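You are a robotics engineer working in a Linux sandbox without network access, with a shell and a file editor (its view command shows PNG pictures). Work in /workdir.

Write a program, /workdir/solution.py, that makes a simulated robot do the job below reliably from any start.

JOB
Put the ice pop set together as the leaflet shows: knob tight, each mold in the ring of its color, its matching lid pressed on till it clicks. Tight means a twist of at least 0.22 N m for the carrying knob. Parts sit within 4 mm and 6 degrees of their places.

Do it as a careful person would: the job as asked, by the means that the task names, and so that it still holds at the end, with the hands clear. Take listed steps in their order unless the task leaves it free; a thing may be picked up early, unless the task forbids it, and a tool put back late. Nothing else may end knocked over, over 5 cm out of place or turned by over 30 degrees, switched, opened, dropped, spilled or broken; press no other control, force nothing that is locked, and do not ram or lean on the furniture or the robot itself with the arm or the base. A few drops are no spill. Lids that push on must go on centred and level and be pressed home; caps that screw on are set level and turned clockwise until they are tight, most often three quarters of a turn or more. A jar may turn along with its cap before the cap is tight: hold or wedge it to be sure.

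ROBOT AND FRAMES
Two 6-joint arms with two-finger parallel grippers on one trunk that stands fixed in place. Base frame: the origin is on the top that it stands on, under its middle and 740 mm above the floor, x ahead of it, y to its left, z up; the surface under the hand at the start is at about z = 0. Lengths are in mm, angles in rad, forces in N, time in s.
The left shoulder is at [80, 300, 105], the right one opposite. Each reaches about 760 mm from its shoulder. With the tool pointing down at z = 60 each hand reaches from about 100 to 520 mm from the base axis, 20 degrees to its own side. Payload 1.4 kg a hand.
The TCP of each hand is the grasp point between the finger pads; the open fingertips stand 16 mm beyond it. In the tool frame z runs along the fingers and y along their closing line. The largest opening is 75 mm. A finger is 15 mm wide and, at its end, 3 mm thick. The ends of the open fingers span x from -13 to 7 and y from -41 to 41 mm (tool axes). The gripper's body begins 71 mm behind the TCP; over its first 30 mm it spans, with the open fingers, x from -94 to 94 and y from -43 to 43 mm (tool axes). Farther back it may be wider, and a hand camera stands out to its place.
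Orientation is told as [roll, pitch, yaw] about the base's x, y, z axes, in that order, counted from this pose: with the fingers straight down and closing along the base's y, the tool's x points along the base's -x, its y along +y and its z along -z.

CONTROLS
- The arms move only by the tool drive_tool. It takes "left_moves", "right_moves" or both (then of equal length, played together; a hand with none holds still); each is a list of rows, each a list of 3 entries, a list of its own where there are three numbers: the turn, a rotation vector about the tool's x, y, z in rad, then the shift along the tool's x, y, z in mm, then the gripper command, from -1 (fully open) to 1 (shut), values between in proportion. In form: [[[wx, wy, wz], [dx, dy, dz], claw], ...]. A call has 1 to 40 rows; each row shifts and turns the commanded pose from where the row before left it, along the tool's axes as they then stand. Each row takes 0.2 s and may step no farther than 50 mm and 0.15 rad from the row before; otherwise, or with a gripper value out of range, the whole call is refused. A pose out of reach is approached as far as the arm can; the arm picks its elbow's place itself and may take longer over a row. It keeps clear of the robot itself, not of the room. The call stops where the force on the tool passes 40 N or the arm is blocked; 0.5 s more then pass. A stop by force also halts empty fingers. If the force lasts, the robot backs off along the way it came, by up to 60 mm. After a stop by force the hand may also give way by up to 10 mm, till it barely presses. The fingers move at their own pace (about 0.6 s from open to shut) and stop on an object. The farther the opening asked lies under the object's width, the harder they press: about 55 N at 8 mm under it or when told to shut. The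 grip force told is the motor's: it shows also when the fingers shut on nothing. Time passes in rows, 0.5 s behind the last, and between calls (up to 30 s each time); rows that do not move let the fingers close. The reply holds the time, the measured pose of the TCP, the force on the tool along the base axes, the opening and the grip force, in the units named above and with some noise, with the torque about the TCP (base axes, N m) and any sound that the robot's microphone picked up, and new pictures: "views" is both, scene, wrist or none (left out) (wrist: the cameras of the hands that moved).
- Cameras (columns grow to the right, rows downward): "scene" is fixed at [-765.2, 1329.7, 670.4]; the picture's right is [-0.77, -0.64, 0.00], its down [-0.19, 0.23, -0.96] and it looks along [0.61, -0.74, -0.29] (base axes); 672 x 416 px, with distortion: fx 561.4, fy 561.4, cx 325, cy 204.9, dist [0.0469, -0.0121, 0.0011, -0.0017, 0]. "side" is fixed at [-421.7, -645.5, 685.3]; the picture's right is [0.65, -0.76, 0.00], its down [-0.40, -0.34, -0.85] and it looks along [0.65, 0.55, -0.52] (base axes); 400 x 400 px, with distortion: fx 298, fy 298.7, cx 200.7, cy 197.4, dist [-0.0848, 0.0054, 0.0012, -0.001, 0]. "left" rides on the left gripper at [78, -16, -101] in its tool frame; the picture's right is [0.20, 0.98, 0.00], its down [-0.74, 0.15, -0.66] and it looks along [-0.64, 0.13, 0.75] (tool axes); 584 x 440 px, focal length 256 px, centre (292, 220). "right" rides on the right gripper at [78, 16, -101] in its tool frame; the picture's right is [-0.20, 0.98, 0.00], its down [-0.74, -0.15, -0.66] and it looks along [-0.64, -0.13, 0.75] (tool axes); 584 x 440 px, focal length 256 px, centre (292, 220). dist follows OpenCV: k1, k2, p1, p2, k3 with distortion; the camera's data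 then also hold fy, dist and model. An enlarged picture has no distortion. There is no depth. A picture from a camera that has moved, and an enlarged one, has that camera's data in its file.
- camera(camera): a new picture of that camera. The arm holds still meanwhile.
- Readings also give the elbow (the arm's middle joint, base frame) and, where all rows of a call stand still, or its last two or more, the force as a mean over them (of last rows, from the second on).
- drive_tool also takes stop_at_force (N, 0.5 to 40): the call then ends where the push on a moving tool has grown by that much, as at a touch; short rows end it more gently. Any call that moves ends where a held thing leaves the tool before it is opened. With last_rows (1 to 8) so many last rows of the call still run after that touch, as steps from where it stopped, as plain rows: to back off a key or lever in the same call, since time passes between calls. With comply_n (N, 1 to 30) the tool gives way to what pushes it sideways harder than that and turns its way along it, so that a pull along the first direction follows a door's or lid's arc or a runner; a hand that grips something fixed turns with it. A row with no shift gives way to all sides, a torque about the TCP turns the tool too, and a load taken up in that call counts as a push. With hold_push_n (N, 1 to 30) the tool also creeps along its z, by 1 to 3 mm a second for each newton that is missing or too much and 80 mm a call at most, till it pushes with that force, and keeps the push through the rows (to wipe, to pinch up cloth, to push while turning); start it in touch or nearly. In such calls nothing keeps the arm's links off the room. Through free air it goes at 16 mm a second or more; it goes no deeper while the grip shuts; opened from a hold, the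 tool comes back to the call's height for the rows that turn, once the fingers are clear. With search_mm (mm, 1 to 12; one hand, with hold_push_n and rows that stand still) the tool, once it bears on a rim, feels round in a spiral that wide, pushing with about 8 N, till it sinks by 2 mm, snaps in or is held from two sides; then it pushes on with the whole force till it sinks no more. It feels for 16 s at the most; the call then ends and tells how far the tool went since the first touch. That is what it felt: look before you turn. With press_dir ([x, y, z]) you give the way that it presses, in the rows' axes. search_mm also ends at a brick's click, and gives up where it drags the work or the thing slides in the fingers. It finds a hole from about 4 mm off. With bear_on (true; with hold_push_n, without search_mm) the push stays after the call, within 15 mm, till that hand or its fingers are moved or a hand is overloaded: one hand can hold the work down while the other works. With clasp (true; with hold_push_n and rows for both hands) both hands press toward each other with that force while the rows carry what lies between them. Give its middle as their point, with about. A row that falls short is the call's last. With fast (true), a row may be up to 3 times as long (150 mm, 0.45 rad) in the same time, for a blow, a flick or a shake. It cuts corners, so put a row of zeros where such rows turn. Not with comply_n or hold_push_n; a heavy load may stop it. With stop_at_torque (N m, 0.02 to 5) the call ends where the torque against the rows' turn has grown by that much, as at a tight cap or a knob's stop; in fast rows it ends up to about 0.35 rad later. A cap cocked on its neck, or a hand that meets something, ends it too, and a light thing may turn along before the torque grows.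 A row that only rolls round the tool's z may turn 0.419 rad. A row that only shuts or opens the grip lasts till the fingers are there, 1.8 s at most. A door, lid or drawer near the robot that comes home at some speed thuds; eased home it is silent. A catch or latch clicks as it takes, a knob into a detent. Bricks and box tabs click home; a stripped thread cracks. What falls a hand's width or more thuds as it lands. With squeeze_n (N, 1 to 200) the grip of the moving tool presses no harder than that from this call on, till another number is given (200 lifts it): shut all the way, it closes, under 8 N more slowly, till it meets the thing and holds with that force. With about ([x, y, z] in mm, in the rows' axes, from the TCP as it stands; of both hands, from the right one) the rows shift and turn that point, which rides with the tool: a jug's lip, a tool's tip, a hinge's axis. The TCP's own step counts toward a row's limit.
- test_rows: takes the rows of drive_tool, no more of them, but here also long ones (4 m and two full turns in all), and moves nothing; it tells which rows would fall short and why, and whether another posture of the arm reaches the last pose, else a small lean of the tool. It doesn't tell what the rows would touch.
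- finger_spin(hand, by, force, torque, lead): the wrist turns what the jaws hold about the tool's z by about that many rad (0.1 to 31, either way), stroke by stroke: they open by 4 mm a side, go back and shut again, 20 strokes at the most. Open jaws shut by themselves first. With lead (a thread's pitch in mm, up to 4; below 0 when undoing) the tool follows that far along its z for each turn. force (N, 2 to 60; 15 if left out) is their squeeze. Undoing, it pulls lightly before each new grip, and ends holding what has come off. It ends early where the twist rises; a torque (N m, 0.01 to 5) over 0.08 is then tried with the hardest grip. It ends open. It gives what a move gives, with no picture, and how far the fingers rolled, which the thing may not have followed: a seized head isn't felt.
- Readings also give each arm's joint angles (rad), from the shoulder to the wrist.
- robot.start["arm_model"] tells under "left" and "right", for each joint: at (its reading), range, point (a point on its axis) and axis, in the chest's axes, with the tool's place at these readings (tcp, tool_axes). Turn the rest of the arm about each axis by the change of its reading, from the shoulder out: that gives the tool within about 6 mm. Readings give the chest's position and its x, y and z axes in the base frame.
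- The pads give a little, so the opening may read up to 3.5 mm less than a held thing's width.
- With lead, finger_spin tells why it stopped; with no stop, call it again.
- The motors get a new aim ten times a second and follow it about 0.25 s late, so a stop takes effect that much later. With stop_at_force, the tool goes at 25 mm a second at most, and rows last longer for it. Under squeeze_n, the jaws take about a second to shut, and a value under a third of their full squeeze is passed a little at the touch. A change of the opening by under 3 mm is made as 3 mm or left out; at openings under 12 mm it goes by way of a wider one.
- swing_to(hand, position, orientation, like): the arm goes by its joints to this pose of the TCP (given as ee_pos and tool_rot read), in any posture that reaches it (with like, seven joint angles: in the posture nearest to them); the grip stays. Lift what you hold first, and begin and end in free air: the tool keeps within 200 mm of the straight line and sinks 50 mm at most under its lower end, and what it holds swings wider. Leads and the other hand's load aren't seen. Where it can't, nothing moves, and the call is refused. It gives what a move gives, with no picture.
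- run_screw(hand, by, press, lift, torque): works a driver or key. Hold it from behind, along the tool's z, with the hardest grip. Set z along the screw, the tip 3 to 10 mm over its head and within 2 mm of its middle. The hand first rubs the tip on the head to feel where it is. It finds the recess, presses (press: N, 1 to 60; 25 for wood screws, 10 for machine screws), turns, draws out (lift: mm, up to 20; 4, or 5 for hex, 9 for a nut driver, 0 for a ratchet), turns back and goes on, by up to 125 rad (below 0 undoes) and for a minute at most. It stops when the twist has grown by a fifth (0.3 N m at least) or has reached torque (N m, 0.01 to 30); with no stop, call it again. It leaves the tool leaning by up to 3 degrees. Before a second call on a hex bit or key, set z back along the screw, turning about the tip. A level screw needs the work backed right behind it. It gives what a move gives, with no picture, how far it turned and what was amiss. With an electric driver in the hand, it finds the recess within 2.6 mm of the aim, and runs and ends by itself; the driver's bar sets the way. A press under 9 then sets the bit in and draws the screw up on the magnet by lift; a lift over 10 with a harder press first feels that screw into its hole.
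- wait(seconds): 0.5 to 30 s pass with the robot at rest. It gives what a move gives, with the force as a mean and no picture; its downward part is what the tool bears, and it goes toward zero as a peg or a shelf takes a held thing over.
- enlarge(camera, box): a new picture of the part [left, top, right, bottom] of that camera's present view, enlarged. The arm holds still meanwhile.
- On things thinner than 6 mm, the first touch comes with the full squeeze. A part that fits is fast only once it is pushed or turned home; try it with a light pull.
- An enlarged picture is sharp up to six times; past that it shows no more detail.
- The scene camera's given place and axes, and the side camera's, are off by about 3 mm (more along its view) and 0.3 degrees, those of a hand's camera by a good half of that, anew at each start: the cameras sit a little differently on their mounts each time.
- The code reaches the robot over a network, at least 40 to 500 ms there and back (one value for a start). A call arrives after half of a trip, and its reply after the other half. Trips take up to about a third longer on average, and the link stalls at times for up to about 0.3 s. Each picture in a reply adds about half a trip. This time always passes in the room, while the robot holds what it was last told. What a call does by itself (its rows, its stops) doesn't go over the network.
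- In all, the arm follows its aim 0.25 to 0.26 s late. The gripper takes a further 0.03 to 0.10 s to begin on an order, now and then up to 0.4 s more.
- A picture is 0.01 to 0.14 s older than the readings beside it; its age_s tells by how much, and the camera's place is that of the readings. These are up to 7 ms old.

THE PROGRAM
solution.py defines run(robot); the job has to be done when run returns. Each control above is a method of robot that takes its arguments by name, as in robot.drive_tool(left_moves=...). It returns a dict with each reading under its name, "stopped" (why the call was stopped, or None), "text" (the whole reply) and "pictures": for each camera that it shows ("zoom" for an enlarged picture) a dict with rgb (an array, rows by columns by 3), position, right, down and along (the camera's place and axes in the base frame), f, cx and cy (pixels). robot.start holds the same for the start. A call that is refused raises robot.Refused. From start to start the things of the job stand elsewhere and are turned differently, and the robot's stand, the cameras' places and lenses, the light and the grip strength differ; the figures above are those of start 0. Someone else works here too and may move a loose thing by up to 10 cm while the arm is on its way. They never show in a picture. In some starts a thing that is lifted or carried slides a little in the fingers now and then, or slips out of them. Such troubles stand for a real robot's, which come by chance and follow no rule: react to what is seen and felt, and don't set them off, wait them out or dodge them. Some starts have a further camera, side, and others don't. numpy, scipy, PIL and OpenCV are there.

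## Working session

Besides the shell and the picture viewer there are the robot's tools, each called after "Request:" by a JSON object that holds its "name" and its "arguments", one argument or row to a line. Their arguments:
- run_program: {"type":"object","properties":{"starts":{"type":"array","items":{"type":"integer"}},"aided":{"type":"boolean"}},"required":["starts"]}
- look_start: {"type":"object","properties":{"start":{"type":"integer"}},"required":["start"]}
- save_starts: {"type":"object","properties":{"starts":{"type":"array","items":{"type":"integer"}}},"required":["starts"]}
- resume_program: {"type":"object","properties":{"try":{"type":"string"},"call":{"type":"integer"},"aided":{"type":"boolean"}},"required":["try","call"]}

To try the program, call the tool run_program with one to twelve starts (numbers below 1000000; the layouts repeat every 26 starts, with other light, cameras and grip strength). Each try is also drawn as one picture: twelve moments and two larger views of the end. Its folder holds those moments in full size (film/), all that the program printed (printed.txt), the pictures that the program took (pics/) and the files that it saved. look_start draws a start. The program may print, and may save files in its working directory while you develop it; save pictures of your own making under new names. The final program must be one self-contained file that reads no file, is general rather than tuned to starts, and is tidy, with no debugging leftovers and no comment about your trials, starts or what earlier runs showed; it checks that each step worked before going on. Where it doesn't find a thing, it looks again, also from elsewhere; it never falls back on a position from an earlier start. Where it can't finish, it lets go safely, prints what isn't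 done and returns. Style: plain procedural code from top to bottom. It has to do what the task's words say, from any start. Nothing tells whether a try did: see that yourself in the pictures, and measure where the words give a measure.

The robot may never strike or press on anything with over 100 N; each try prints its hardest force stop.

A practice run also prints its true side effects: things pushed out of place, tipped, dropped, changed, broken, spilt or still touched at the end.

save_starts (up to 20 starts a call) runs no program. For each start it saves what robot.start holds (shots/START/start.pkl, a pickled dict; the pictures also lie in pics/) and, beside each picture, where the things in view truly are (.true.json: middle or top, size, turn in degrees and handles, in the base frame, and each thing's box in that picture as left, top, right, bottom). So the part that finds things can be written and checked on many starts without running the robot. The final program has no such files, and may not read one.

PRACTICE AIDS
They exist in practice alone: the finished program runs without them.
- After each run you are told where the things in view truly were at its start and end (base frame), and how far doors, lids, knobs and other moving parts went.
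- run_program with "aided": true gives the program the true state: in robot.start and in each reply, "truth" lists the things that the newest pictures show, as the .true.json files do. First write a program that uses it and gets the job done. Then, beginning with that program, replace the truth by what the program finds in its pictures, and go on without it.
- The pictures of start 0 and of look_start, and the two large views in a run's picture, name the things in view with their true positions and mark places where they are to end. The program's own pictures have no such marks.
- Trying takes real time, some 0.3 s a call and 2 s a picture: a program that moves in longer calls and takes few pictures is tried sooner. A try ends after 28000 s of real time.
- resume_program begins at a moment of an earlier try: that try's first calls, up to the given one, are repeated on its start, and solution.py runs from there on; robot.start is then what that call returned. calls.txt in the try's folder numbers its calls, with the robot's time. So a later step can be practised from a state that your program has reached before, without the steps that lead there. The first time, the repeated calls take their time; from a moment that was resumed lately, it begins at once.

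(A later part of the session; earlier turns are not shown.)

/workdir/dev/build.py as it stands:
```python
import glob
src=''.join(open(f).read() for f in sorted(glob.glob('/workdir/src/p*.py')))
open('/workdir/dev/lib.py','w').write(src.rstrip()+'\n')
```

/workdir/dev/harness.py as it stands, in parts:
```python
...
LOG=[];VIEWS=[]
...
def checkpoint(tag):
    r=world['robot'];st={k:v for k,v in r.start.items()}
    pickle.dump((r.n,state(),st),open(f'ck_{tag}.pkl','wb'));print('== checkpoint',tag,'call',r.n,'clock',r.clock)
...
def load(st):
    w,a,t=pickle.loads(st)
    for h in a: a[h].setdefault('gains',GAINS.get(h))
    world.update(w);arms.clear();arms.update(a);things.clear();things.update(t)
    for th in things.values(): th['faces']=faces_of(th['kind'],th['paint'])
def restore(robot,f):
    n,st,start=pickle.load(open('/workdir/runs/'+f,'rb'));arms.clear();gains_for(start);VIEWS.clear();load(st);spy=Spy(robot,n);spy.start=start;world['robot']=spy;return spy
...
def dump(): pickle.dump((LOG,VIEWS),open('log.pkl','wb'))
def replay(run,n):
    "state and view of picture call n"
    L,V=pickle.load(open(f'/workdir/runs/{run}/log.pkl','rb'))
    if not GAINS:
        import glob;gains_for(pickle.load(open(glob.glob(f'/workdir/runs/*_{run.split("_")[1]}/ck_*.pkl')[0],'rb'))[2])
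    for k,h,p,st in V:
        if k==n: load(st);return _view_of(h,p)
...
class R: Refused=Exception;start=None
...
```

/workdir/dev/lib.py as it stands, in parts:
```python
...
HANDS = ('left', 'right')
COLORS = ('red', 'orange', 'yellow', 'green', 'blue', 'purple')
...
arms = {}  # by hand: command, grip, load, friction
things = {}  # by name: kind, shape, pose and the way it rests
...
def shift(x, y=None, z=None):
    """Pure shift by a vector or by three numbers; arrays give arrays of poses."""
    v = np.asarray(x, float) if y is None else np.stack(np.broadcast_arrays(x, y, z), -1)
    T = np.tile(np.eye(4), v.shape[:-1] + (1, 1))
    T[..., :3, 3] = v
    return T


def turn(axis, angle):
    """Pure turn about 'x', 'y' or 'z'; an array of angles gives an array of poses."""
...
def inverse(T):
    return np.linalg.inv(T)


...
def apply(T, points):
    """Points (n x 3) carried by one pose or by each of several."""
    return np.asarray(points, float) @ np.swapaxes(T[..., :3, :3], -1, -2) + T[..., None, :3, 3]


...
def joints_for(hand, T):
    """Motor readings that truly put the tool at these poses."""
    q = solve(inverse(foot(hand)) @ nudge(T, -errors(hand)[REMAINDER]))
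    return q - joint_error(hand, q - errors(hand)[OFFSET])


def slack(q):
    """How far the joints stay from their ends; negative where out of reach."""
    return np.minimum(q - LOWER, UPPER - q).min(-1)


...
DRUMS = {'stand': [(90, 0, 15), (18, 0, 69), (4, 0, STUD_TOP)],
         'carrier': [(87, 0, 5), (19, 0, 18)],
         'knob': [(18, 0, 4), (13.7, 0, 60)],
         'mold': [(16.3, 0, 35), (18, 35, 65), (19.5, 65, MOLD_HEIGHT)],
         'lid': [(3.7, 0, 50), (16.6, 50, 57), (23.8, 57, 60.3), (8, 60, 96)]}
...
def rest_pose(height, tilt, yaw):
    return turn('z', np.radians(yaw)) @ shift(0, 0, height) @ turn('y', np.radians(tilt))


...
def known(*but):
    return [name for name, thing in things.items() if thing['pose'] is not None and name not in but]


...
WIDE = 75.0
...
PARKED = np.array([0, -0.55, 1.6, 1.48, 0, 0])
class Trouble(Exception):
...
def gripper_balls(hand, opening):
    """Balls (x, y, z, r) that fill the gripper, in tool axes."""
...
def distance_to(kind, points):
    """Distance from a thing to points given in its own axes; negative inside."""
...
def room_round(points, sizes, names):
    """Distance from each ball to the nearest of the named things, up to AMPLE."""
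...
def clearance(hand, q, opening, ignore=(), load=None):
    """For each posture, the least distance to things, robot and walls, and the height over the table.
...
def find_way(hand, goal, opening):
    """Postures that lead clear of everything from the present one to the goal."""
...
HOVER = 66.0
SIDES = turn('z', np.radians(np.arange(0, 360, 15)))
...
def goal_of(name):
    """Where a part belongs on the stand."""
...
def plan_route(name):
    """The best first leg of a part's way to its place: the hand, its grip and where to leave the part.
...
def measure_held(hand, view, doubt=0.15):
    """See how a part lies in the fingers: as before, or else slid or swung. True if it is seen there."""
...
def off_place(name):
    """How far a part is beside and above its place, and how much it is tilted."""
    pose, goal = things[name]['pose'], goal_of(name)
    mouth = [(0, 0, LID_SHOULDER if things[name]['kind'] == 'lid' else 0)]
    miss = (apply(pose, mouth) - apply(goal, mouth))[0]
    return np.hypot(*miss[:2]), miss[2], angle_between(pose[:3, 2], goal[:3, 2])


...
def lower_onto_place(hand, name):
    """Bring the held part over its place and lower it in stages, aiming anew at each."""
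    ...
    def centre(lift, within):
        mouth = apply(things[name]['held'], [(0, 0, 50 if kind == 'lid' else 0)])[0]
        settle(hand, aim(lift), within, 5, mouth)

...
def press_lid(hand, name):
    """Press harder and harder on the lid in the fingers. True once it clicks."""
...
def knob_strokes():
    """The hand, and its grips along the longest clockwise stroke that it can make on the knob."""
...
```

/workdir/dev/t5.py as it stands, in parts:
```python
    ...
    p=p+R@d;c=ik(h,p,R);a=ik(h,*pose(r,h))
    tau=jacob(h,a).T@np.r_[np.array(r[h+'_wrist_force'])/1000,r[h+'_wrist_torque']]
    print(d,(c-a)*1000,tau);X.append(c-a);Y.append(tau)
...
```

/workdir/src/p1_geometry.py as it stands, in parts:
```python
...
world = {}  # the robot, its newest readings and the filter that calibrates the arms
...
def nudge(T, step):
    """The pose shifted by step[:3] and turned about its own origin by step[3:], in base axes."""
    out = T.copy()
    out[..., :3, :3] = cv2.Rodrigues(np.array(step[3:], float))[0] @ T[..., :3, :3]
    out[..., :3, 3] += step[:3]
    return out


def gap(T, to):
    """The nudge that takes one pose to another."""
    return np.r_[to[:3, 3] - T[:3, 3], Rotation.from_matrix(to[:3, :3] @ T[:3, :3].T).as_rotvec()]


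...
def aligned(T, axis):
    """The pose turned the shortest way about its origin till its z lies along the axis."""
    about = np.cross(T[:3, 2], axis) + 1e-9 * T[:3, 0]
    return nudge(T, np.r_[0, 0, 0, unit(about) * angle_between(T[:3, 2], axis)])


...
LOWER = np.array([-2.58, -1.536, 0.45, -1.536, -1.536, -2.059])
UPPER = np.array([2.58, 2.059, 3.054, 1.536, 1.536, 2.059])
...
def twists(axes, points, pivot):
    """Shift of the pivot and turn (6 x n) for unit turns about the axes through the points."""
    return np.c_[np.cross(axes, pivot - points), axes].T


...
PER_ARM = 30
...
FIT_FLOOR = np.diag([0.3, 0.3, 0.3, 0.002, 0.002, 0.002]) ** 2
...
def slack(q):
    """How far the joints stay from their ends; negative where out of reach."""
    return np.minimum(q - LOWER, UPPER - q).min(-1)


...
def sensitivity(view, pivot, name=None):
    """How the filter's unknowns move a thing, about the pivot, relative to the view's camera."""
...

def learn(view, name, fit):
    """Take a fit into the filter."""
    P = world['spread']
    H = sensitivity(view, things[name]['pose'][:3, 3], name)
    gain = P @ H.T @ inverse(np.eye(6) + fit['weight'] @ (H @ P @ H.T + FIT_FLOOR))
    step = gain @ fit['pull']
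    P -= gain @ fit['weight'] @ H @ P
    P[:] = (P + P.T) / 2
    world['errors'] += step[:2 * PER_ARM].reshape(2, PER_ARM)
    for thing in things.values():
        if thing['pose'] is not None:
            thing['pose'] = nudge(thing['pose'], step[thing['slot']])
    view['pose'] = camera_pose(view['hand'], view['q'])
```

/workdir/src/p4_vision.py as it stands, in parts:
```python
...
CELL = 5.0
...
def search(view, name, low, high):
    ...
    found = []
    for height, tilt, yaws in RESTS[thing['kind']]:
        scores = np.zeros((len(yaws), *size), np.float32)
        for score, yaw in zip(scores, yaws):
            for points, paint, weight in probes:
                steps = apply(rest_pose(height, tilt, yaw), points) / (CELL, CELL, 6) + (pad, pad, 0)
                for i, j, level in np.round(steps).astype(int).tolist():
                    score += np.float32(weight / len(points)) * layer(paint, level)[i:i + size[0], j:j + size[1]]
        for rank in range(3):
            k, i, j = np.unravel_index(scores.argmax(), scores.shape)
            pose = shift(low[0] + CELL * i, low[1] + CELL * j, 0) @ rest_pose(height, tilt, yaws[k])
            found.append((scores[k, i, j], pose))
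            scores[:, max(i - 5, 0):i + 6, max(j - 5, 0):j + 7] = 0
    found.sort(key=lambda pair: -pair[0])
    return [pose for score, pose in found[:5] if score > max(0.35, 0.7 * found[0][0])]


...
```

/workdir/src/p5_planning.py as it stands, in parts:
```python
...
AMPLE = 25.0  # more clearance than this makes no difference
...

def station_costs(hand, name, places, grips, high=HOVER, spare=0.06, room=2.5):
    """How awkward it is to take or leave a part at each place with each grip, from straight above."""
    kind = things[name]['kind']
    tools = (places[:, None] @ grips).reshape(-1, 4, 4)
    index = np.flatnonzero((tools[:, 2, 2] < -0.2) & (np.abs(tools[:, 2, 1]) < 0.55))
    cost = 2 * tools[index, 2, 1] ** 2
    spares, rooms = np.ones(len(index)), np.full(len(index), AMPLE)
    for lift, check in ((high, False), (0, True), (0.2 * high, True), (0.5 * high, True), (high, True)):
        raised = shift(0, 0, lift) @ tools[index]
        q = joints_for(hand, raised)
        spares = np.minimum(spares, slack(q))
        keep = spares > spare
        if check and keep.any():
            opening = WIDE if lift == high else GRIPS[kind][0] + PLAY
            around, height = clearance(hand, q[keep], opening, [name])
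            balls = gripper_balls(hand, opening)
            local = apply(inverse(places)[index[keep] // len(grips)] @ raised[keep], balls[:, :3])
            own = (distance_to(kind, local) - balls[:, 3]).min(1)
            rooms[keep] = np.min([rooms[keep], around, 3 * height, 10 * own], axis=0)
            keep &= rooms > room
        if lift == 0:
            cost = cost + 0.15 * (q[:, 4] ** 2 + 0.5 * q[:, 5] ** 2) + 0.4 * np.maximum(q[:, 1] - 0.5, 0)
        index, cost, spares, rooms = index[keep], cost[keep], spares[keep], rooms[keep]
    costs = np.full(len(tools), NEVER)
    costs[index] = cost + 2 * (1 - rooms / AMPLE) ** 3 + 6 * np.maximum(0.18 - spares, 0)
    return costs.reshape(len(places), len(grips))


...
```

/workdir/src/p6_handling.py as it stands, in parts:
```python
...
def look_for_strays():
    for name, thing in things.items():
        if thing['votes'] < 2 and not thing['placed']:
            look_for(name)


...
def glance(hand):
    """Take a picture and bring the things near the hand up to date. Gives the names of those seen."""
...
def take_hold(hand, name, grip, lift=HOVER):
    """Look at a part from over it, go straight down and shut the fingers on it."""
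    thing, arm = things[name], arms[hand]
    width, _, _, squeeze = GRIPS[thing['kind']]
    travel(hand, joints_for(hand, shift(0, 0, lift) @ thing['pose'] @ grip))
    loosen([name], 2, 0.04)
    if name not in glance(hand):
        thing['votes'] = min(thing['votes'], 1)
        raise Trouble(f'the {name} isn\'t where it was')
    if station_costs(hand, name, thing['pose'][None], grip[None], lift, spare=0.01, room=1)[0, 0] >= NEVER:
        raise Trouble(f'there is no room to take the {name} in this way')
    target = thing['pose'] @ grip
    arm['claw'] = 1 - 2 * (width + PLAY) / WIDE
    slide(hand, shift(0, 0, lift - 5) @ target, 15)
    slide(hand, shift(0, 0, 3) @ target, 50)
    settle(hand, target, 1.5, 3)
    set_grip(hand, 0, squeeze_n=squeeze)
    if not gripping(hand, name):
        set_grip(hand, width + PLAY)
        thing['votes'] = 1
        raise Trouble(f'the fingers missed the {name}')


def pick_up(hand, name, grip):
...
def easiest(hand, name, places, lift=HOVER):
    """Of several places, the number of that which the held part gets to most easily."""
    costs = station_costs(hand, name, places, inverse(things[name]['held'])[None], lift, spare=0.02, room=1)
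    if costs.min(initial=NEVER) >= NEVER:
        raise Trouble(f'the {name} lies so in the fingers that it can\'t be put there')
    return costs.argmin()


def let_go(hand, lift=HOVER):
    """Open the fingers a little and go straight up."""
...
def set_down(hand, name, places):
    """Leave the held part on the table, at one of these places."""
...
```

View /workdir/v/m.png

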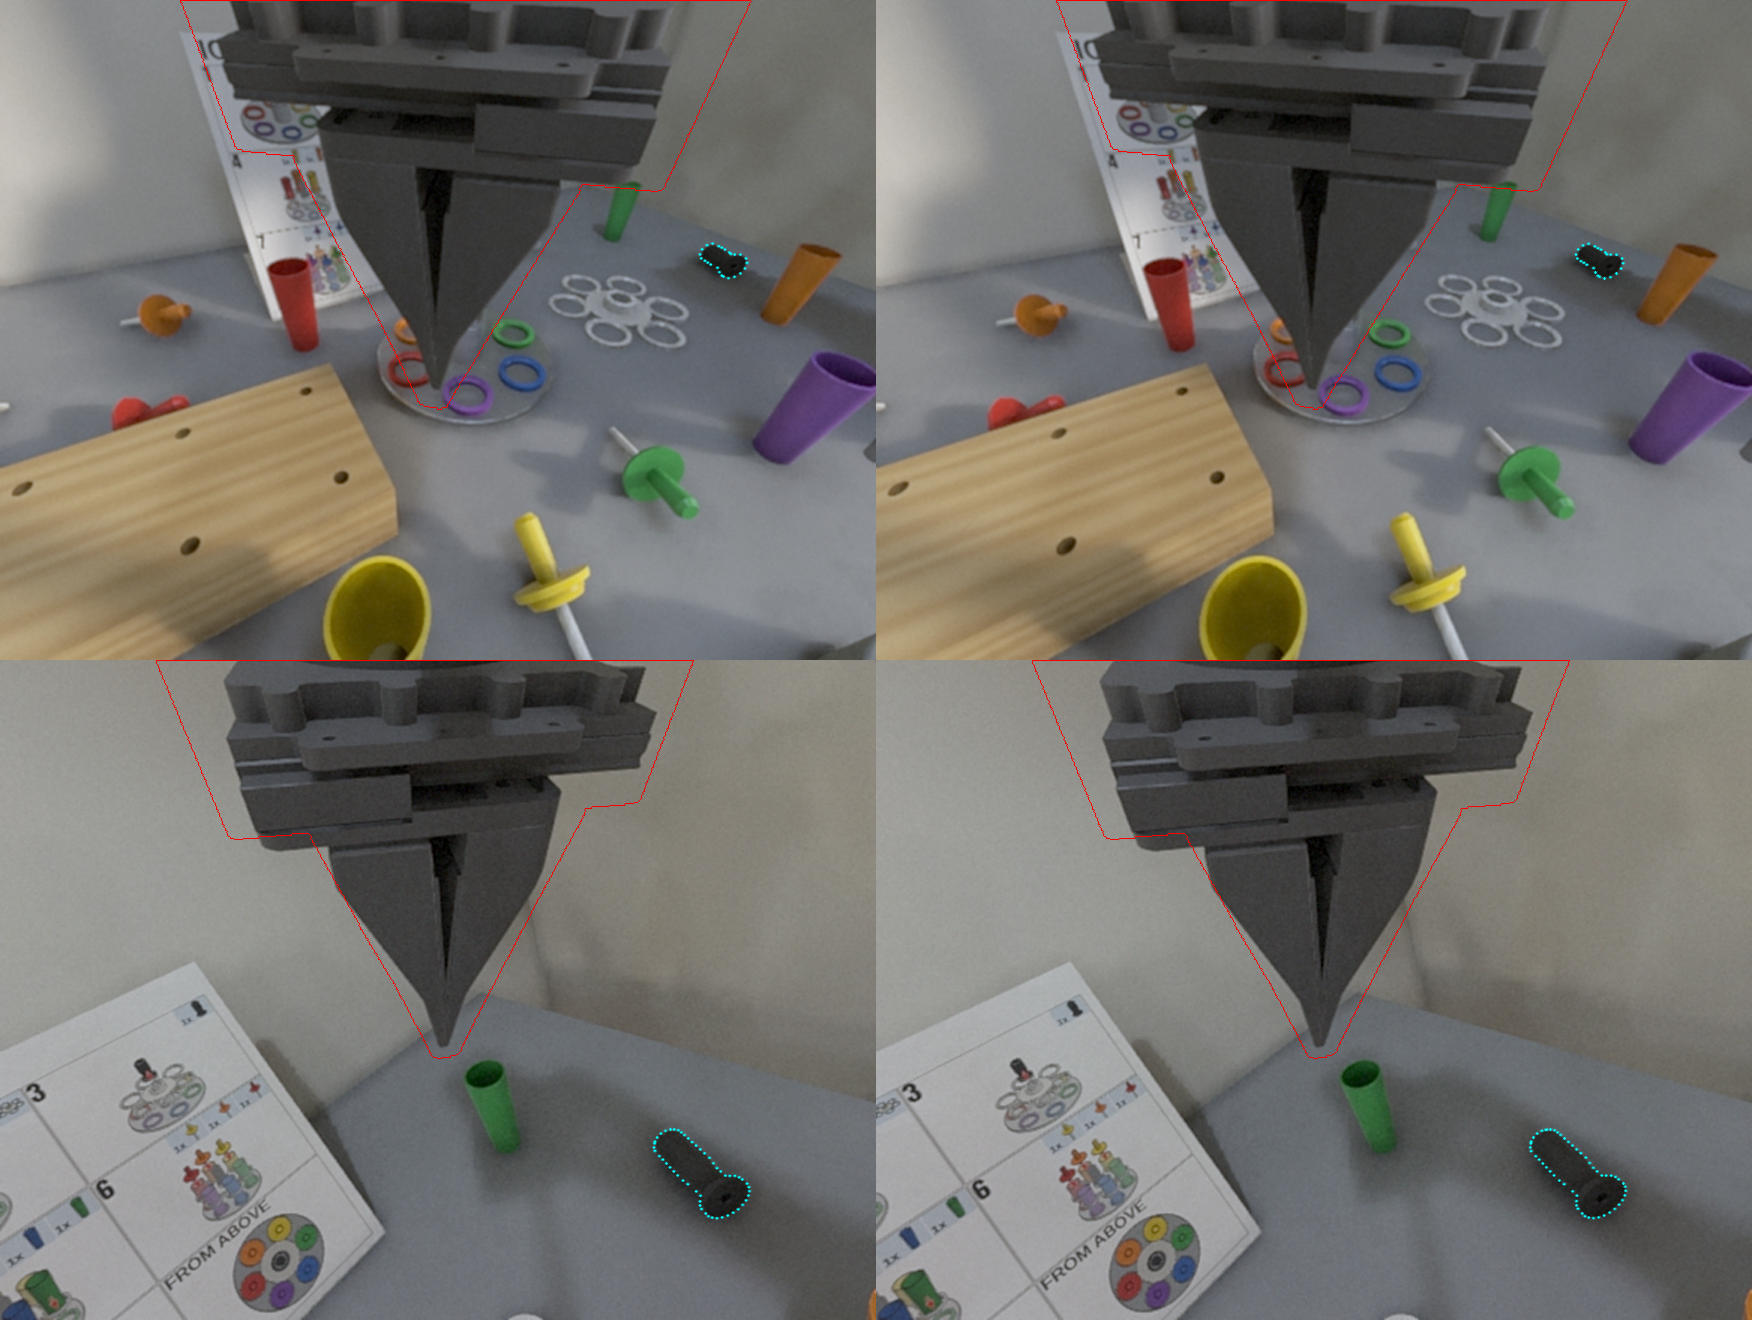

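```bash
cd /workdir && python - <<'E'
p='src/p4_vision.py';s=open(p).read()
s=s.replace("""        for rank in range(3):
            k, i, j = np.unravel_index(scores.argmax(), scores.shape)
            pose = shift(low[0] + CELL * i, low[1] + CELL * j, 0) @ rest_pose(height, tilt, yaws[k])
            found.append((scores[k, i, j], pose))
            scores[:, max(i - 5, 0):i + 6, max(j - 5, 0):j + 7] = 0
    found.sort(key=lambda pair: -pair[0])
    return [pose for score, pose in found[:5] if score > max(0.35, 0.7 * found[0][0])]
""","""        for _ in range(5):
            k, i, j = np.unravel_index(scores.argmax(), scores.shape)
            spot = shift(low[0] + CELL * i, low[1] + CELL * j, 0)
            found.append((scores[k, i, j], spot @ rest_pose(height, tilt, yaws[k])))
            if abs(tilt - 90) < 10:  # it may as well lie the other way round
                end = turn('z', np.radians(yaws[k])) @ shift(DRUMS[thing['kind']][-1][2], 0, 0)
                found.append((scores[k, i, j], spot @ end @ rest_pose(height, tilt, 180)))
            scores[:, max(i - 5, 0):i + 6, max(j - 5, 0):j + 6] = 0
    found.sort(key=lambda pair: -pair[0])
    return [pose for score, pose in found[:14] if score > max(0.35, 0.6 * found[0][0])]
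""")
open(p,'w').write(s)
E
python dev/build.py; cat > dev/t26.py <<'E'
"offline: plan the whole job from survey checkpoints"
from harness import *
import glob
from multiprocessing import Pool
ORDER=['carrier','knob']+[f'{c} {k}' for k in('mold','lid') for c in COLORS]
def one(run):
    restore(R(),f'{run}/ck_survey.pkl');out=[];t0=time.time()
    for h in HANDS: arms[h]['q']=PARKED
    for n in ORDER:
        if things[n]['pose'] is None: out.append(n+' unknown');things[n]['pose']=goal_of(n);things[n]['placed']=True;continue
        s=n[0]+n.split()[-1][0]+':'
        try:
            for leg in range(5):
                h,G,via,c=plan_route(n);s+=f'{h[0]}{np.degrees(np.arctan2(G[0,2]*0+np.hypot(*G[:2,2]),-G[2,2])):.0f}'+(f'({c:.1f})' if leg==0 else '')
                T=things[n]['pose']@G;q=joints_for(h,shift(0,0,HOVER)@T);find_way(h,q,WIDE)
                if via is None: break
                things[n]['pose']=via
        except Trouble as e: s+=f' !!{e} at {centre(n).round()} '
        things[n]['pose']=goal_of(n);things[n]['placed']=True;out.append(s)
        if n=='knob':
            try: h,g=knob_strokes();out.append(f'turn {h[0]}{len(g)}')
            except Trouble as e: out.append(f'!!{e}')
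    return f'{run} {time.time()-t0:.0f}s stand {things["stand"]["pose"][:2,3].round()} '+' '.join(out)
if __name__=='__main__':
    with Pool(2) as p:
        for r in p.imap(one,sys.argv[1:] or [r.split('/')[-1] for r in sorted(glob.glob('/workdir/runs/013_*'))]): print(r,flush=True)
E
export OMP_NUM_THREADS=1; (python dev/t23.py; python dev/t26.py) > v/off.txt 2>&1 &
sleep 1; echo started
```

```text
started
```

Request:
{"name": "resume_program", "arguments": {
  "try": "020_start12",
  "call": 323
}}

```text
start 12: the program crashed; ended at 602 s after 10 calls; force stops 0; side effects: pop yellow is still touched; picture: runs/021_start12/film.png
truly, at the start (base frame, mm): ice pop stand middle [347.0, -70.0, 45.0], turned -90.0 degrees; mold carrier middle [256.0, -299.0, 9.0], turned -21.0 degrees; red ice pop mold middle [438.0, 368.0, 48.0], turned 104.0 degrees; orange ice pop mold middle [566.0, -474.0, 48.0], turned 147.0 degrees; yellow ice pop mold middle [483.0, 206.0, 48.0], turned -89.0 degrees; green ice pop mold middle [437.0, -494.0, 48.0], turned -147.0 degrees; blue ice pop mold middle [158.0, 28.0, 48.0], turned 32.0 degrees; purple ice pop mold middle [326.0, -473.0, 48.0], turned -98.0 degrees; carrying knob middle [159.0, -489.0, 16.0], turned -46.0 degrees; red ice pop lid middle [397.0, 234.0, 18.0], turned 79.0 degrees; orange ice pop lid middle [149.0, 139.0, 18.0], turned 131.0 degrees; yellow ice pop lid middle [160.0, -94.0, 18.0], turned 104.0 degrees; green ice pop lid middle [257.0, 378.0, 18.0], turned 76.0 degrees; blue ice pop lid middle [61.0, 121.0, 18.0], turned -103.0 degrees; purple ice pop lid middle [433.0, 76.0, 18.0], turned -42.0 degrees; lid holder middle [287.0, 175.0, 29.0], turned -90.0 degrees
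truly, at the end (base frame, mm): ice pop stand middle [346.0, -70.0, 45.0], turned -88.0 degrees; mold carrier middle [346.0, -70.0, 64.0], turned 32.0 degrees; red ice pop mold middle [343.0, -9.0, 58.0], turned 38.0 degrees; orange ice pop mold middle [633.0, -451.0, 17.0], turned 102.0 degrees; yellow ice pop mold middle [484.0, 205.0, 112.0], turned -89.0 degrees; green ice pop mold middle [437.0, -494.0, 48.0], turned -147.0 degrees; blue ice pop mold middle [158.0, 28.0, 48.0], turned 32.0 degrees; purple ice pop mold middle [326.0, -473.0, 48.0], turned -98.0 degrees; carrying knob middle [346.0, -70.0, 103.0], turned -133.0 degrees; red ice pop lid middle [397.0, 234.0, 18.0], turned 79.0 degrees; orange ice pop lid middle [149.0, 139.0, 18.0], turned 131.0 degrees; yellow ice pop lid middle [160.0, -94.0, 18.0], turned 104.0 degrees; green ice pop lid middle [257.0, 378.0, 18.0], turned 76.0 degrees; blue ice pop lid middle [61.0, 121.0, 18.0], turned -103.0 degrees; purple ice pop lid middle [433.0, 76.0, 18.0], turned -42.0 degrees; lid holder middle [287.0, 175.0, 29.0], turned -90.0 degrees
yellow mold left lean 30 False 1.35
   36.9 [ 0.95  0.03 -1.02 -0.01 -0.02  0.01]
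Traceback (most recent call last):
  File "solution.py", line 13, in run
    lower_onto_place(h,name);print('  ',np.array(off_place(name)))
    ~~~~~~~~~~~~~~~~^^^^^^^^
  File "/workdir/dev/lib.py", line 1500, in lower_onto_place
    turned = turns[easiest(hand, name, goal_of(name) @ turns, high)]
                   ~~~~~~~^^^^^^^^^^^^^^^^^^^^^^^^^^^^^^^^^^^^^^^^^
  File "/workdir/dev/lib.py", line 1439, in easiest
    raise Trouble(f'the {name} lies so in the fingers that it can\'t be put there')
lib.Trouble: the yellow mold lies so in the fingers that it can't be put there
```

```bash
cd /workdir && cat v/off.txt; sed -n 285,325p runs/021_start12/calls.txt | tr '\n' ';'; echo; sed -n 285,325p runs/020_start12/calls.txt | tr '\n' ';'; ls runs/021_start12 runs/021_start12/film
```

```text
0 bias [ 4.42 -4.32 -0.16] scatter [2.81 1.44 0.48] votes 109 [   0.   -685.    776.87  535.  ] [('carrier', [-7.0, 1.0, 1.0], 5), ('orange mold', [-8.0, -2.0, -1.0], 6), ('green mold', [-5.0, -1.0, -1.0], 8), ('purple mold', [-6.0, -2.0, -1.0], 6), ('red lid', [0.0, 6.0, -0.0], 4)]
1 bias [13.48 -0.66 -0.32] scatter [2.04 1.5  0.23] votes 91 [   0.   -575.    750.12  635.  ] [('knob', [5.0, 1.0, -0.0], 4)]
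10 bias [-4.59 -2.16 -0.09] scatter [0.32 0.14 0.22] votes 92 [   0. -780.  745.  435.] []
11 bias [-1.73 -0.29 -0.24] scatter [0.46 0.33 0.31] votes 82 [   0.   -475.    889.83  735.  ] []
2 bias [-3.7  -5.52 -0.13] scatter [2.11 0.92 0.28] votes 96 [   0. -780.  740.  430.] [('knob', 'missing'), ('purple mold', [-8.0, -2.0, -1.0], 3)]
22 bias [-1.19  5.02 -0.04] scatter [0.47 0.4  0.32] votes 92 [   0. -370.  745.  835.] []
23 bias [-1.25  0.41 -0.2 ] scatter [0.47 0.83 0.49] votes 89 [   0. -375.  745.  830.] []
3 bias [-2.42  0.91 -0.15] scatter [4.43 1.79 0.3 ] votes 77 [   0.   -825.    709.89  385.  ] [('carrier', [-7.0, 1.0, 0.0], 3), ('knob', [-7.0, -3.0, 0.0], 4), ('orange mold', [-6.0, -3.0, -1.0], 5), ('blue mold', [4.0, 34.0, -31.0], 1), ('purple mold', [-8.0, -2.0, -0.0], 4), ('blue lid', [5.0, 0.0, -0.0], 4)]
4 bias [ 4.71 -3.62 -0.14] scatter [0.99 0.86 0.34] votes 99 [   0. -780.  755.  430.] []
5 bias [-10.08  -0.85  -0.24] scatter [0.61 0.69 0.23] votes 98 [   0.   -780.    755.66  435.  ] []
6 bias [-1.85  4.25 -0.08] scatter [0.45 0.45 0.3 ] votes 93 [   0.   -770.    756.99  440.  ] []
9 bias [ 7.71  1.1  -0.3 ] scatter [0.38 0.28 0.43] votes 95 [   0. -475.  755.  735.] []
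013_start0 6s stand [302. -65.] cc:r15(0.4) kk:l45(1.8) turn r31 rm:r30(0.3) om:r23(0.3) ym:r23(0.2) gm:r23(0.3) bm:l23(0.1) pm:r15(1.3) rl:r45(1.1) ol:l53(1.2) yl:l53(1.1) gl:l98(2.4)r30 bl:l38(1.0) pl:l53(1.1)
013_start1 11s stand [365.  33.] cc:r23(0.4) kk:r98(2.7)r53 turn l25 rm:l23(0.2) om:r30(1.4) ym:r38(0.4) gm:r23(0.2) bm:l23(0.2) pm:l38(0.5) rl:l53(2.2) ol:l38(1.1) yl:l105(2.4)r30 gl:l53(1.3) bl:l45(1.0) pl:l53(1.0)
013_start10 18s stand [ 349. -192.] cc:r15(0.4) kk:r90(2.8)r53 turn r31 rm:l38(0.3) om:r15(0.1) ym:r45(0.7) gm:r23(0.2) bm:r30(0.2) pm:r38(0.7) rl:r75(2.4)r23 ol:r45(1.4) yl:l98(2.5)r30 gl:l75(2.5)r23 bl:r15(0.4) pl:r98(3.3)r53
013_start11 23s stand [345. 130.] cc:l15(0.4) kk:r75(3.4)r53 turn l31 rm:l23(0.2) om:l15(0.1) ym:l15(0.1) gm:r23(0.2) bm:l23(0.2) pm:r30(1.4) rl:l105(2.5)r53 ol:l75(2.7)l23 yl:l82(2.4)r45 gl:l90(2.3)r30 bl: !!no hand can take the blue lid to its place at [199. 330.  26.]  pl:r53(1.2)
013_start2 13s stand [ 349. -163.] cc:r15(0.4) knob unknown rm:l30(0.2) om:r15(0.1) ym:l30(1.9)r15 gm:r23(0.2) bm:r45(0.4) pm:r45(0.8) rl:l53(2.2) ol:l90(2.5)r30 yl:l75(2.7)l53 gl:r90(2.4)r53 bl:r53(1.5) pl:r53(0.8)
013_start22 12s stand [347. 233.] cc:l38(0.6) kk:l53(0.7) turn l31 rm:l15(0.2) om:l15(0.1) ym:l22(0.4) gm:r45(0.3) bm:l30(0.2) pm:l38(0.5) rl:l53(1.1) ol:l53(1.5) yl:l105(2.7)r53 gl:r45(1.0) bl:l90(2.4)r45 pl:l53(1.6)
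013_start23 28s stand [341. 211.] cc:l15(0.4) kk:l45(1.6) turn l31 rm:l30(0.2) om:r30(1.6)l15 ym:l68(1.7)l15 gm:r38(0.3) bm:l23(0.2) pm:l45(0.7) rl:l90(2.6)l53 ol:l82(2.6)l30 yl:r23(2.6)l23 gl:l53(2.2) bl:l105(3.0)r45 pl:l98(2.6)r53
013_start3 8s stand [ 295. -222.] cc:r15(0.4) kk:r90(2.9)r53 turn r31 rm:r15(0.1) om:r15(0.1) ym:r53(1.1) gm:r23(0.2) bm: !!no hand can take the blue mold to its place at [131. 222.  17.]  pm:r38(0.7) rl:r53(1.1) ol:r45(1.6) yl:r53(1.5) gl:r30(1.0) bl:l98(2.7)r45 pl:r15(0.6)
013_start4 11s stand [ 339. -168.] cc:r15(0.4) kk:r105(3.2)r53 turn r31 rm:l38(0.3) om:r15(0.1) ym:r45(0.7) gm:r30(0.3) bm:l53(0.5) pm:r38(0.7) rl:l98(4.0)r53 ol:l45(1.0) yl:r23(0.5) gl:r53(1.8) bl:l75(2.5)r45 pl:r30(1.7)
013_start5 13s stand [ 368. -176.] cc:r15(0.4) kk:r90(2.5)r53 turn r31 rm:r15(0.2) om:r23(0.4) ym:r45(0.7) gm:r45(0.3) bm:r22(0.1) pm:r38(0.6) rl:l53(1.0) ol:r53(1.2) yl:l105(2.4)r23 gl:r45(0.9) bl:l30(2.3)r53 pl:r30(1.0)
013_start6 12s stand [ 346. -170.] cc:r15(0.4) knob unknown rm:l38(0.2) om:r23(0.4) ym:r38(0.5) gm:r30(0.2) bm:l45(0.4) pm:r38(0.7) rl:l38(0.8) ol:r53(1.4) yl:r90(2.5)r23 gl:l90(2.5)r38 bl:l53(2.0) pl:l75(2.4)r30
013_start9 13s stand [352. 126.] cc:l15(0.4) kk:r98(3.7)r53 turn l31 rm:l15(0.2) om:l23(0.4) ym:l15(0.1) gm:r23(0.1) bm:l23(0.2) pm:r30(1.3) rl:l53(2.1) ol:l90(2.4)r53 yl:l45(1.0) gl:l53(1.1) blue lid unknown pl:l53(1.4)
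285 518.0 s drive_tool;286 519.8 s drive_tool;287 520.0 s camera;288 524.2 s drive_tool;289 528.4 s drive_tool;290 532.2 s drive_tool;291 532.4 s camera;292 534.2 s drive_tool;293 536.2 s drive_tool;294 537.4 s drive_tool;295 539.6 s drive_tool;296 541.6 s drive_tool;297 541.7 s enlarge;298 545.9 s drive_tool;299 546.0 s camera;300 548.4 s drive_tool;301 549.6 s drive_tool;302 550.5 s drive_tool;303 551.7 s drive_tool;304 553.5 s drive_tool;305 555.9 s drive_tool;306 556.0 s camera;307 557.4 s drive_tool;308 559.4 s drive_tool;309 563.6 s drive_tool;310 565.4 s drive_tool;311 565.5 s enlarge;312 569.8 s drive_tool;313 569.9 s camera;314 571.4 s drive_tool;315 573.6 s drive_tool;316 573.7 s camera;317 575.4 s drive_tool;318 577.6 s drive_tool;319 577.7 s camera;320 578.8 s drive_tool;321 580.0 s drive_tool;322 581.8 s drive_tool;323 581.9 s camera;324 585.1 s drive_tool;325 589.6 s drive_tool;
285 518.0 s drive_tool;286 519.8 s drive_tool;287 520.0 s camera;288 524.2 s drive_tool;289 528.4 s drive_tool;290 532.2 s drive_tool;291 532.4 s camera;292 534.2 s drive_tool;293 536.2 s drive_tool;294 537.4 s drive_tool;295 539.6 s drive_tool;296 541.5 s drive_tool;297 541.6 s enlarge;298 545.8 s drive_tool;299 545.9 s camera;300 548.3 s drive_tool;301 549.5 s drive_tool;302 550.4 s drive_tool;303 551.4 s drive_tool;304 553.2 s drive_tool;305 555.5 s drive_tool;306 555.6 s camera;307 557.1 s drive_tool;308 559.1 s drive_tool;309 561.5 s drive_tool;310 563.3 s drive_tool;311 563.4 s enlarge;312 567.5 s drive_tool;313 567.6 s camera;314 569.1 s drive_tool;315 571.3 s drive_tool;316 571.4 s camera;317 573.1 s drive_tool;318 575.3 s drive_tool;319 575.4 s camera;320 576.5 s drive_tool;321 577.5 s drive_tool;322 579.3 s drive_tool;323 579.4 s camera;324 582.8 s drive_tool;325 587.1 s drive_tool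;runs/021_start12:
calls.txt
film
film.png
log.pkl
pics
printed.txt
solution.py

runs/021_start12/film:
00_520s.png
01_520s.png
02_548s.png
03_548s.png
04_548s.png
05_548s.png
06_578s.png
07_578s.png
08_578s.png
09_578s.png
10_602s.png
11_602s.png
```

View /workdir/runs/021_start12/film.png

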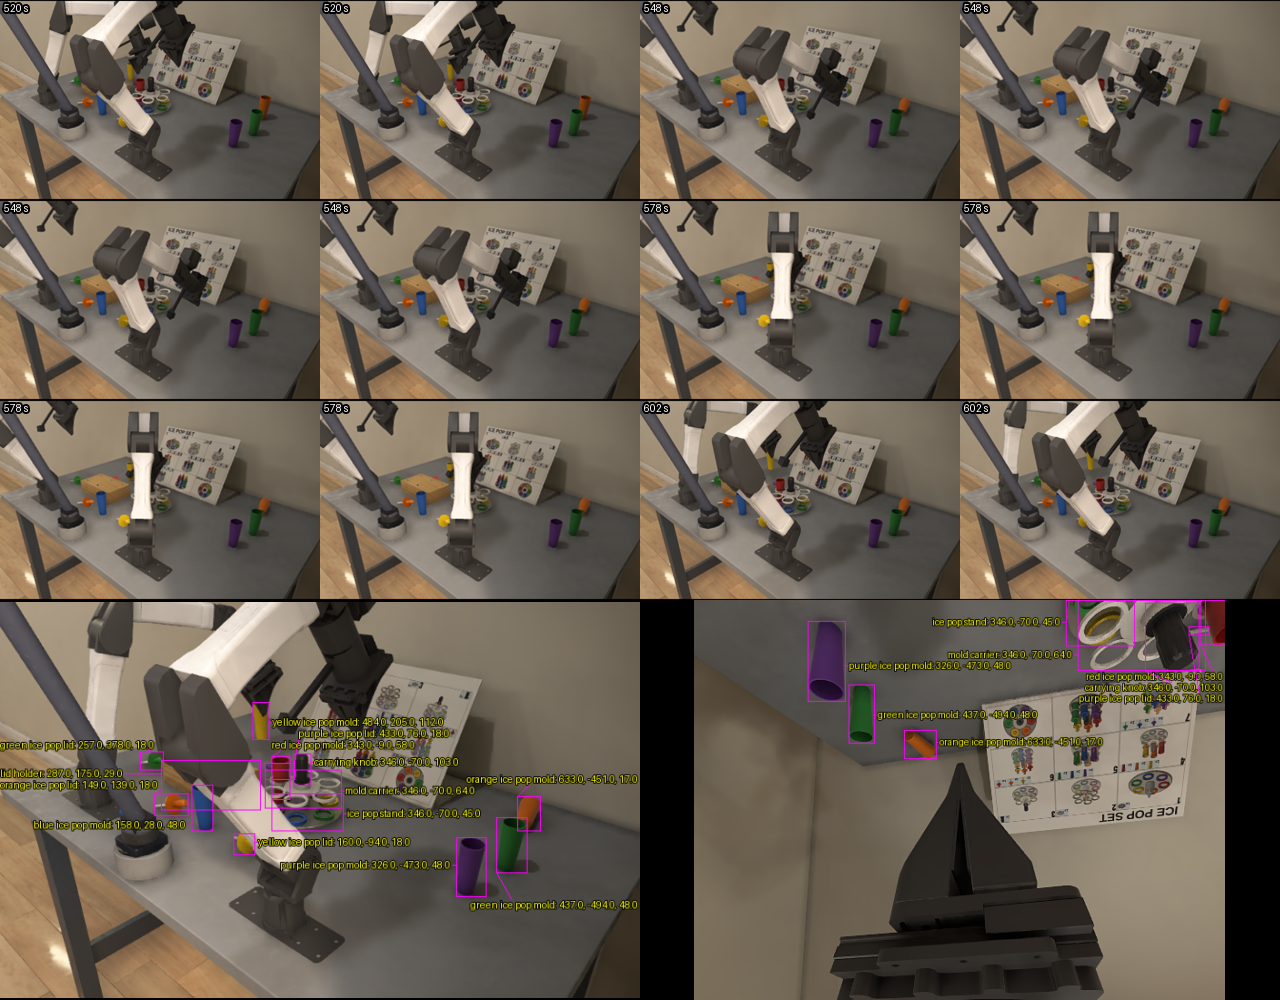

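```bash
cd /workdir && cat > dev/t27.py <<'E'
from harness import *
L,V=pickle.load(open('/workdir/runs/021_start12/log.pkl','rb'));print([v[0] for v in V])
v=replay('021_start12',V[-1][0]);h='left';name='yellow mold';measure_held(h,v,1)
G=inverse(things[name]['held']);print(G)
for k,S in enumerate(SIDES):
    P=goal_of(name)@S;row=[]
    for lift in(0,13,33,66):
        T=shift(0,0,lift)@P@G;q=joints_for(h,T[None]);op=WIDE if lift==66 else 59
        b=gripper_balls(h,op);pts=apply(T,b[:,:3]);rooms={n:room_round(pts,b[:,3],[n]).min() for n in known(name)};w=min(rooms,key=rooms.get)
        own=(distance_to('mold',apply(inverse(P)@T,b[:,:3]))-b[:,3]).min()
        row.append(f'{slack(q)[0]:.2f} {clearance(h,q,op,[name])[0][0]:.1f} {w[:8]} own {own:.1f}')
    if slack(q)[0]>-.1: print(k,f'{T[2,1]:.2f}',row)
E
python dev/t27.py
```

```text
[327, 333]
[[-0.85  0.26  0.47 -4.37]
 [ 0.22  0.97 -0.13  1.15]
 [-0.48 -0.01 -0.88 81.69]
 [ 0.    0.    0.    1.  ]]
0 -0.01 ['0.55 5.3 orange m own 9.9', '0.48 11.8 orange m own 9.9', '0.36 21.4 orange m own 10.7', '0.02 25.0 stand own 40.3']
23 -0.01 ['0.54 6.7 knob own 9.9', '0.47 12.4 knob own 9.9', '0.35 21.1 knob own 10.7', '-0.02 25.0 stand own 40.3']
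```

```bash
cd /workdir && python - <<'E'
p='src/p1_geometry.py';s=open(p).read()
s=s.replace("""    return np.minimum(q - LOWER, UPPER - q).min(-1)
""","""    return np.minimum((q - LOWER) * (1, 1, 0.3, 1, 1, 1), UPPER - q).min(-1)  # a straight elbow gains little
""")
s=s.replace('''def learn(view, name, fit):
    """Take a fit into the filter."""
    P = world['spread']
    H = sensitivity(view, things[name]['pose'][:3, 3], name)
    gain = P @ H.T @ inverse(np.eye(6) + fit['weight'] @ (H @ P @ H.T + FIT_FLOOR))
    step = gain @ fit['pull']
    P -= gain @ fit['weight'] @ H @ P
    P[:] = (P + P.T) / 2
    world['errors'] += step[:2 * PER_ARM].reshape(2, PER_ARM)
    for thing in things.values():
        if thing['pose'] is not None:
            thing['pose'] = nudge(thing['pose'], step[thing['slot']])
    view['pose']''','''def update(H, weight, pull):
    """One step of the filter, for a measure of H times its unknowns with this weight and weighted miss."""
    P = world['spread']
    gain = P @ H.T @ inverse(np.eye(6) + weight @ (H @ P @ H.T + FIT_FLOOR))
    step = gain @ pull
    P -= gain @ weight @ H @ P
    P[:] = (P + P.T) / 2
    world['errors'] += step[:2 * PER_ARM].reshape(2, PER_ARM)
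    for thing in things.values():
        if thing['pose'] is not None:
            thing['pose'] = nudge(thing['pose'], step[thing['slot']])


def tie(name, base, seat, play):
    """Take into the filter that a part sits in a seat on another thing, with this much play."""
    H = np.zeros((6, len(world['spread'])))
    H[:, things[name]['slot']] = np.eye(6)
    H[:, things[base]['slot']] = -np.c_[np.eye(6)[:, :3], twists(np.eye(3), things[base]['pose'][:3, 3], seat[:3, 3])]
    pose, weight = things[name]['pose'], np.diag(np.r_[np.power(play, -2.0), 0])
    update(H, weight, weight @ gap(pose, shift(seat[:3, 3] - pose[:3, 3]) @ aligned(pose, seat[:3, 2])))


def learn(view, name, fit):
    """Take a fit into the filter."""
    update(sensitivity(view, things[name]['pose'][:3, 3], name), fit['weight'], fit['pull'])
    view['pose']''')
open(p,'w').write(s)
p='src/p5_planning.py';s=open(p).read()
s=s.replace("high=HOVER, spare=0.06, room=2.5):","high=HOVER, spare=0.02, room=1.2):")
s=s.replace("""    costs[index] = cost + 2 * (1 - rooms / AMPLE) ** 3 + 6 * np.maximum(0.18 - spares, 0)
""","""    costs[index] = (cost + np.interp(rooms, (0, 3, 8, 15, AMPLE), (4.5, 1.4, 0.6, 0.15, 0))
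                    + np.interp(spares, (0, 0.06, 0.18), (3, 0.7, 0)))
""")
open(p,'w').write(s)
p='src/p6_handling.py';s=open(p).read()
s=s.replace("lift, spare=0.01, room=1)","lift, spare=0, room=0.5)").replace("lift, spare=0.02, room=1)","lift, spare=0, room=0.5)")
open(p,'w').write(s)
E
python dev/build.py; cat > solution.py <<'E'
import sys; sys.path.insert(0,'/workdir/dev')
from harness import *
def run(robot):
  try:
    restore(robot,'013_start4/ck_survey.pkl')
    for name in ['carrier','red mold','red lid','orange mold','orange lid','yellow mold','yellow lid']:
        while True:
            look_for_strays()
            h,G,via,c=plan_route(name);print(name,h,'lean %.0f'%np.degrees(np.arctan2(np.hypot(*G[:2,2]),-G[2,2])),via is not None and via[:3,2:].T.ravel(),round(c,2))
            pick_up(h,name,G);print('  ',arms[h]['opening'],gap(np.eye(4),things[name]['held']@G))
            if via is None: break
            set_down(h,name,via[None])
        lower_onto_place(h,name)
        if 'lid' in name:
            checkpoint('on_'+name.replace(' ','_'));n=len(LOG);print('   click',press_lid(h,name),[(l[3][h+'_wrist_force'],l[3][h+'_ee_pos'][2]) for l in LOG[n-2:] if 'clock' in l[3] and l[1]!='camera'],np.array(off_place(name)));glance(h);print('  ',np.array(off_place(name)))
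        let_go(h);things[name]['placed']=True;print('  ',glance(h),np.array(off_place(name)))
        if 'mold' in name: tie(name,'stand',goal_of(name),(.9,.9,.2,.004,.004));print('  tied',np.array(off_place(name)))
        checkpoint(name.replace(' ','_'))
  finally: dump()
E
```

```text
(no output)
```

Request:
{"name": "resume_program", "arguments": {
  "try": "013_start4",
  "call": 32
}}

```text
start 4: the program ran to its end; ended at 383 s after 202 calls; force stops 1, the hardest at 40 N; side effects: none; picture: runs/022_start4/film.png
truly, at the start (base frame, mm): ice pop stand middle [340.0, -170.0, 45.0], turned -89.0 degrees; mold carrier middle [326.0, -404.0, 9.0], turned -79.0 degrees; red ice pop mold middle [476.0, -32.0, 48.0], turned 15.0 degrees; orange ice pop mold middle [155.0, -123.0, 48.0], turned -176.0 degrees; yellow ice pop mold middle [113.0, 156.0, 48.0], turned -1.0 degrees; green ice pop mold middle [465.0, -634.0, 48.0], turned 55.0 degrees; blue ice pop mold middle [472.0, 311.0, 48.0], turned -109.0 degrees; purple ice pop mold middle [483.0, -536.0, 48.0], turned -112.0 degrees; carrying knob middle [471.0, -419.0, 16.0], turned -5.0 degrees; red ice pop lid middle [377.0, 140.0, 18.0], turned 115.0 degrees; orange ice pop lid middle [422.0, 48.0, 18.0], turned -120.0 degrees; yellow ice pop lid middle [243.0, -37.0, 55.0], turned -91.0 degrees; green ice pop lid middle [111.0, 13.0, 18.0], turned -177.0 degrees; blue ice pop lid middle [324.0, 268.0, 18.0], turned -135.0 degrees; purple ice pop lid middle [557.0, 141.0, 18.0], turned 52.0 degrees; lid holder middle [287.0, 75.0, 29.0], turned -90.0 degrees
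truly, at the end (base frame, mm): ice pop stand middle [340.0, -170.0, 45.0], turned -89.0 degrees; mold carrier middle [340.0, -170.0, 64.0], turned -31.0 degrees; red ice pop mold middle [341.0, -109.0, 58.0], turned 12.0 degrees; orange ice pop mold middle [394.0, -139.0, 58.0], turned 142.0 degrees; yellow ice pop mold middle [395.0, -201.0, 58.0], turned -13.0 degrees; green ice pop mold middle [465.0, -634.0, 48.0], turned 55.0 degrees; blue ice pop mold middle [472.0, 311.0, 48.0], turned -109.0 degrees; purple ice pop mold middle [483.0, -536.0, 48.0], turned -112.0 degrees; carrying knob middle [471.0, -419.0, 16.0], turned -5.0 degrees; red ice pop lid middle [341.0, -109.0, 97.0], turned 143.0 degrees; orange ice pop lid middle [394.0, -139.0, 97.0], turned 128.0 degrees; yellow ice pop lid middle [395.0, -202.0, 97.0], turned -165.0 degrees; green ice pop lid middle [111.0, 13.0, 18.0], turned -177.0 degrees; blue ice pop lid middle [324.0, 268.0, 18.0], turned -135.0 degrees; purple ice pop lid middle [557.0, 141.0, 18.0], turned 52.0 degrees; ice pop leaflet middle [644.0, -153.0, 133.0], turned -90.0 degrees
']
   38.6 [ 0.45  0.23  1.54 -0.   -0.04  0.  ]
   # 197 drive_tool None ['stops so far: 6']
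      look True [ 2.83 66.96  0.01]
   # 199 drive_tool None ['stops so far: 6']
   # 200 drive_tool None ['stops so far: 6']
      look True [ 2.91 14.66  0.01]
   # 202 drive_tool None ['stops so far: 6']
   # 203 drive_tool None ['stops so far: 6']
      look True [ 0.72 -0.69  0.  ]
   # 205 drive_tool None ['stops so far: 6']
   # 206 drive_tool None ['stops so far: 6']
   # 207 drive_tool None ['stops so far: 6']
   ['carrier', 'red mold', 'orange mold', 'yellow mold', 'red lid', 'orange lid', 'yellow lid'] [2.59 1.31 0.01]
  tied [ 1.13 -0.01  0.  ]
== checkpoint yellow_mold call 208 clock 345.8
yellow lid right lean 23 False 0.64
   # 209 drive_tool None ['stops so far: 6']
   # 211 drive_tool None ['stops so far: 6']
   # 212 drive_tool None ['stops so far: 6']
   # 213 drive_tool None ['stops so far: 6']
   # 214 drive_tool None ['stops so far: 6']
   13.9 [-0.81 -0.69  4.42  0.01 -0.06 -0.01]
   # 216 drive_tool None ['stops so far: 6']
      look True [ 3.59 70.27  0.02]
   # 218 drive_tool None ['stops so far: 6']
   # 219 drive_tool None ['stops so far: 6']
   # 220 drive_tool None ['stops so far: 6']
      look True [ 1.91 13.74  0.01]
   # 222 drive_tool None ['stops so far: 6']
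   # 223 drive_tool None ['stops so far: 6']
      look True [2.03 3.4  0.01]
== checkpoint on_yellow_lid call 224 clock 372.4
   # 225 drive_tool None ['stops so far: 6']
   # 226 drive_tool None ['stops so far: 6']
   # 227 drive_tool None ['stops so far: 6']
   # 228 drive_tool None ['stops so far: 6']
   # 229 drive_tool None ['stops so far: 6']
   click False [([1.9, 0.2, 3.3], 138.7), ([-0.7, 0.0, 10.6], 137.5), ([0.8, 0.0, 14.7], 135.2), ([-0.2, 0.2, 20.3], 133.0), ([1.3, 0.3, 22.9], 128.8), ([1.4, 0.2, 28.1], 127.9)] [ 7.75 -8.16  0.05]
   [ 8.82 -8.36  0.06]
   # 231 drive_tool None ['stops so far: 6']
   # 232 drive_tool stopped in row 1 (right hand): the force on the tool passed its limit at 40 N (the readings are from after the stop); the commanded pose is now the measured one ['stops so far: 7, the hardest at 40 N', 'stopped in row 1 (right hand): the force on the tool passed its limit at 40 N (the readings are from after the stop); the commanded pose is now the measured one']
   # 233 drive_tool None ['heard: snap', 'stops so far: 7, the hardest at 40 N']
   ['carrier', 'red lid', 'orange lid'] [ 7.63 -8.37  0.06]
== checkpoint yellow_lid call 234 clock 382.8
```

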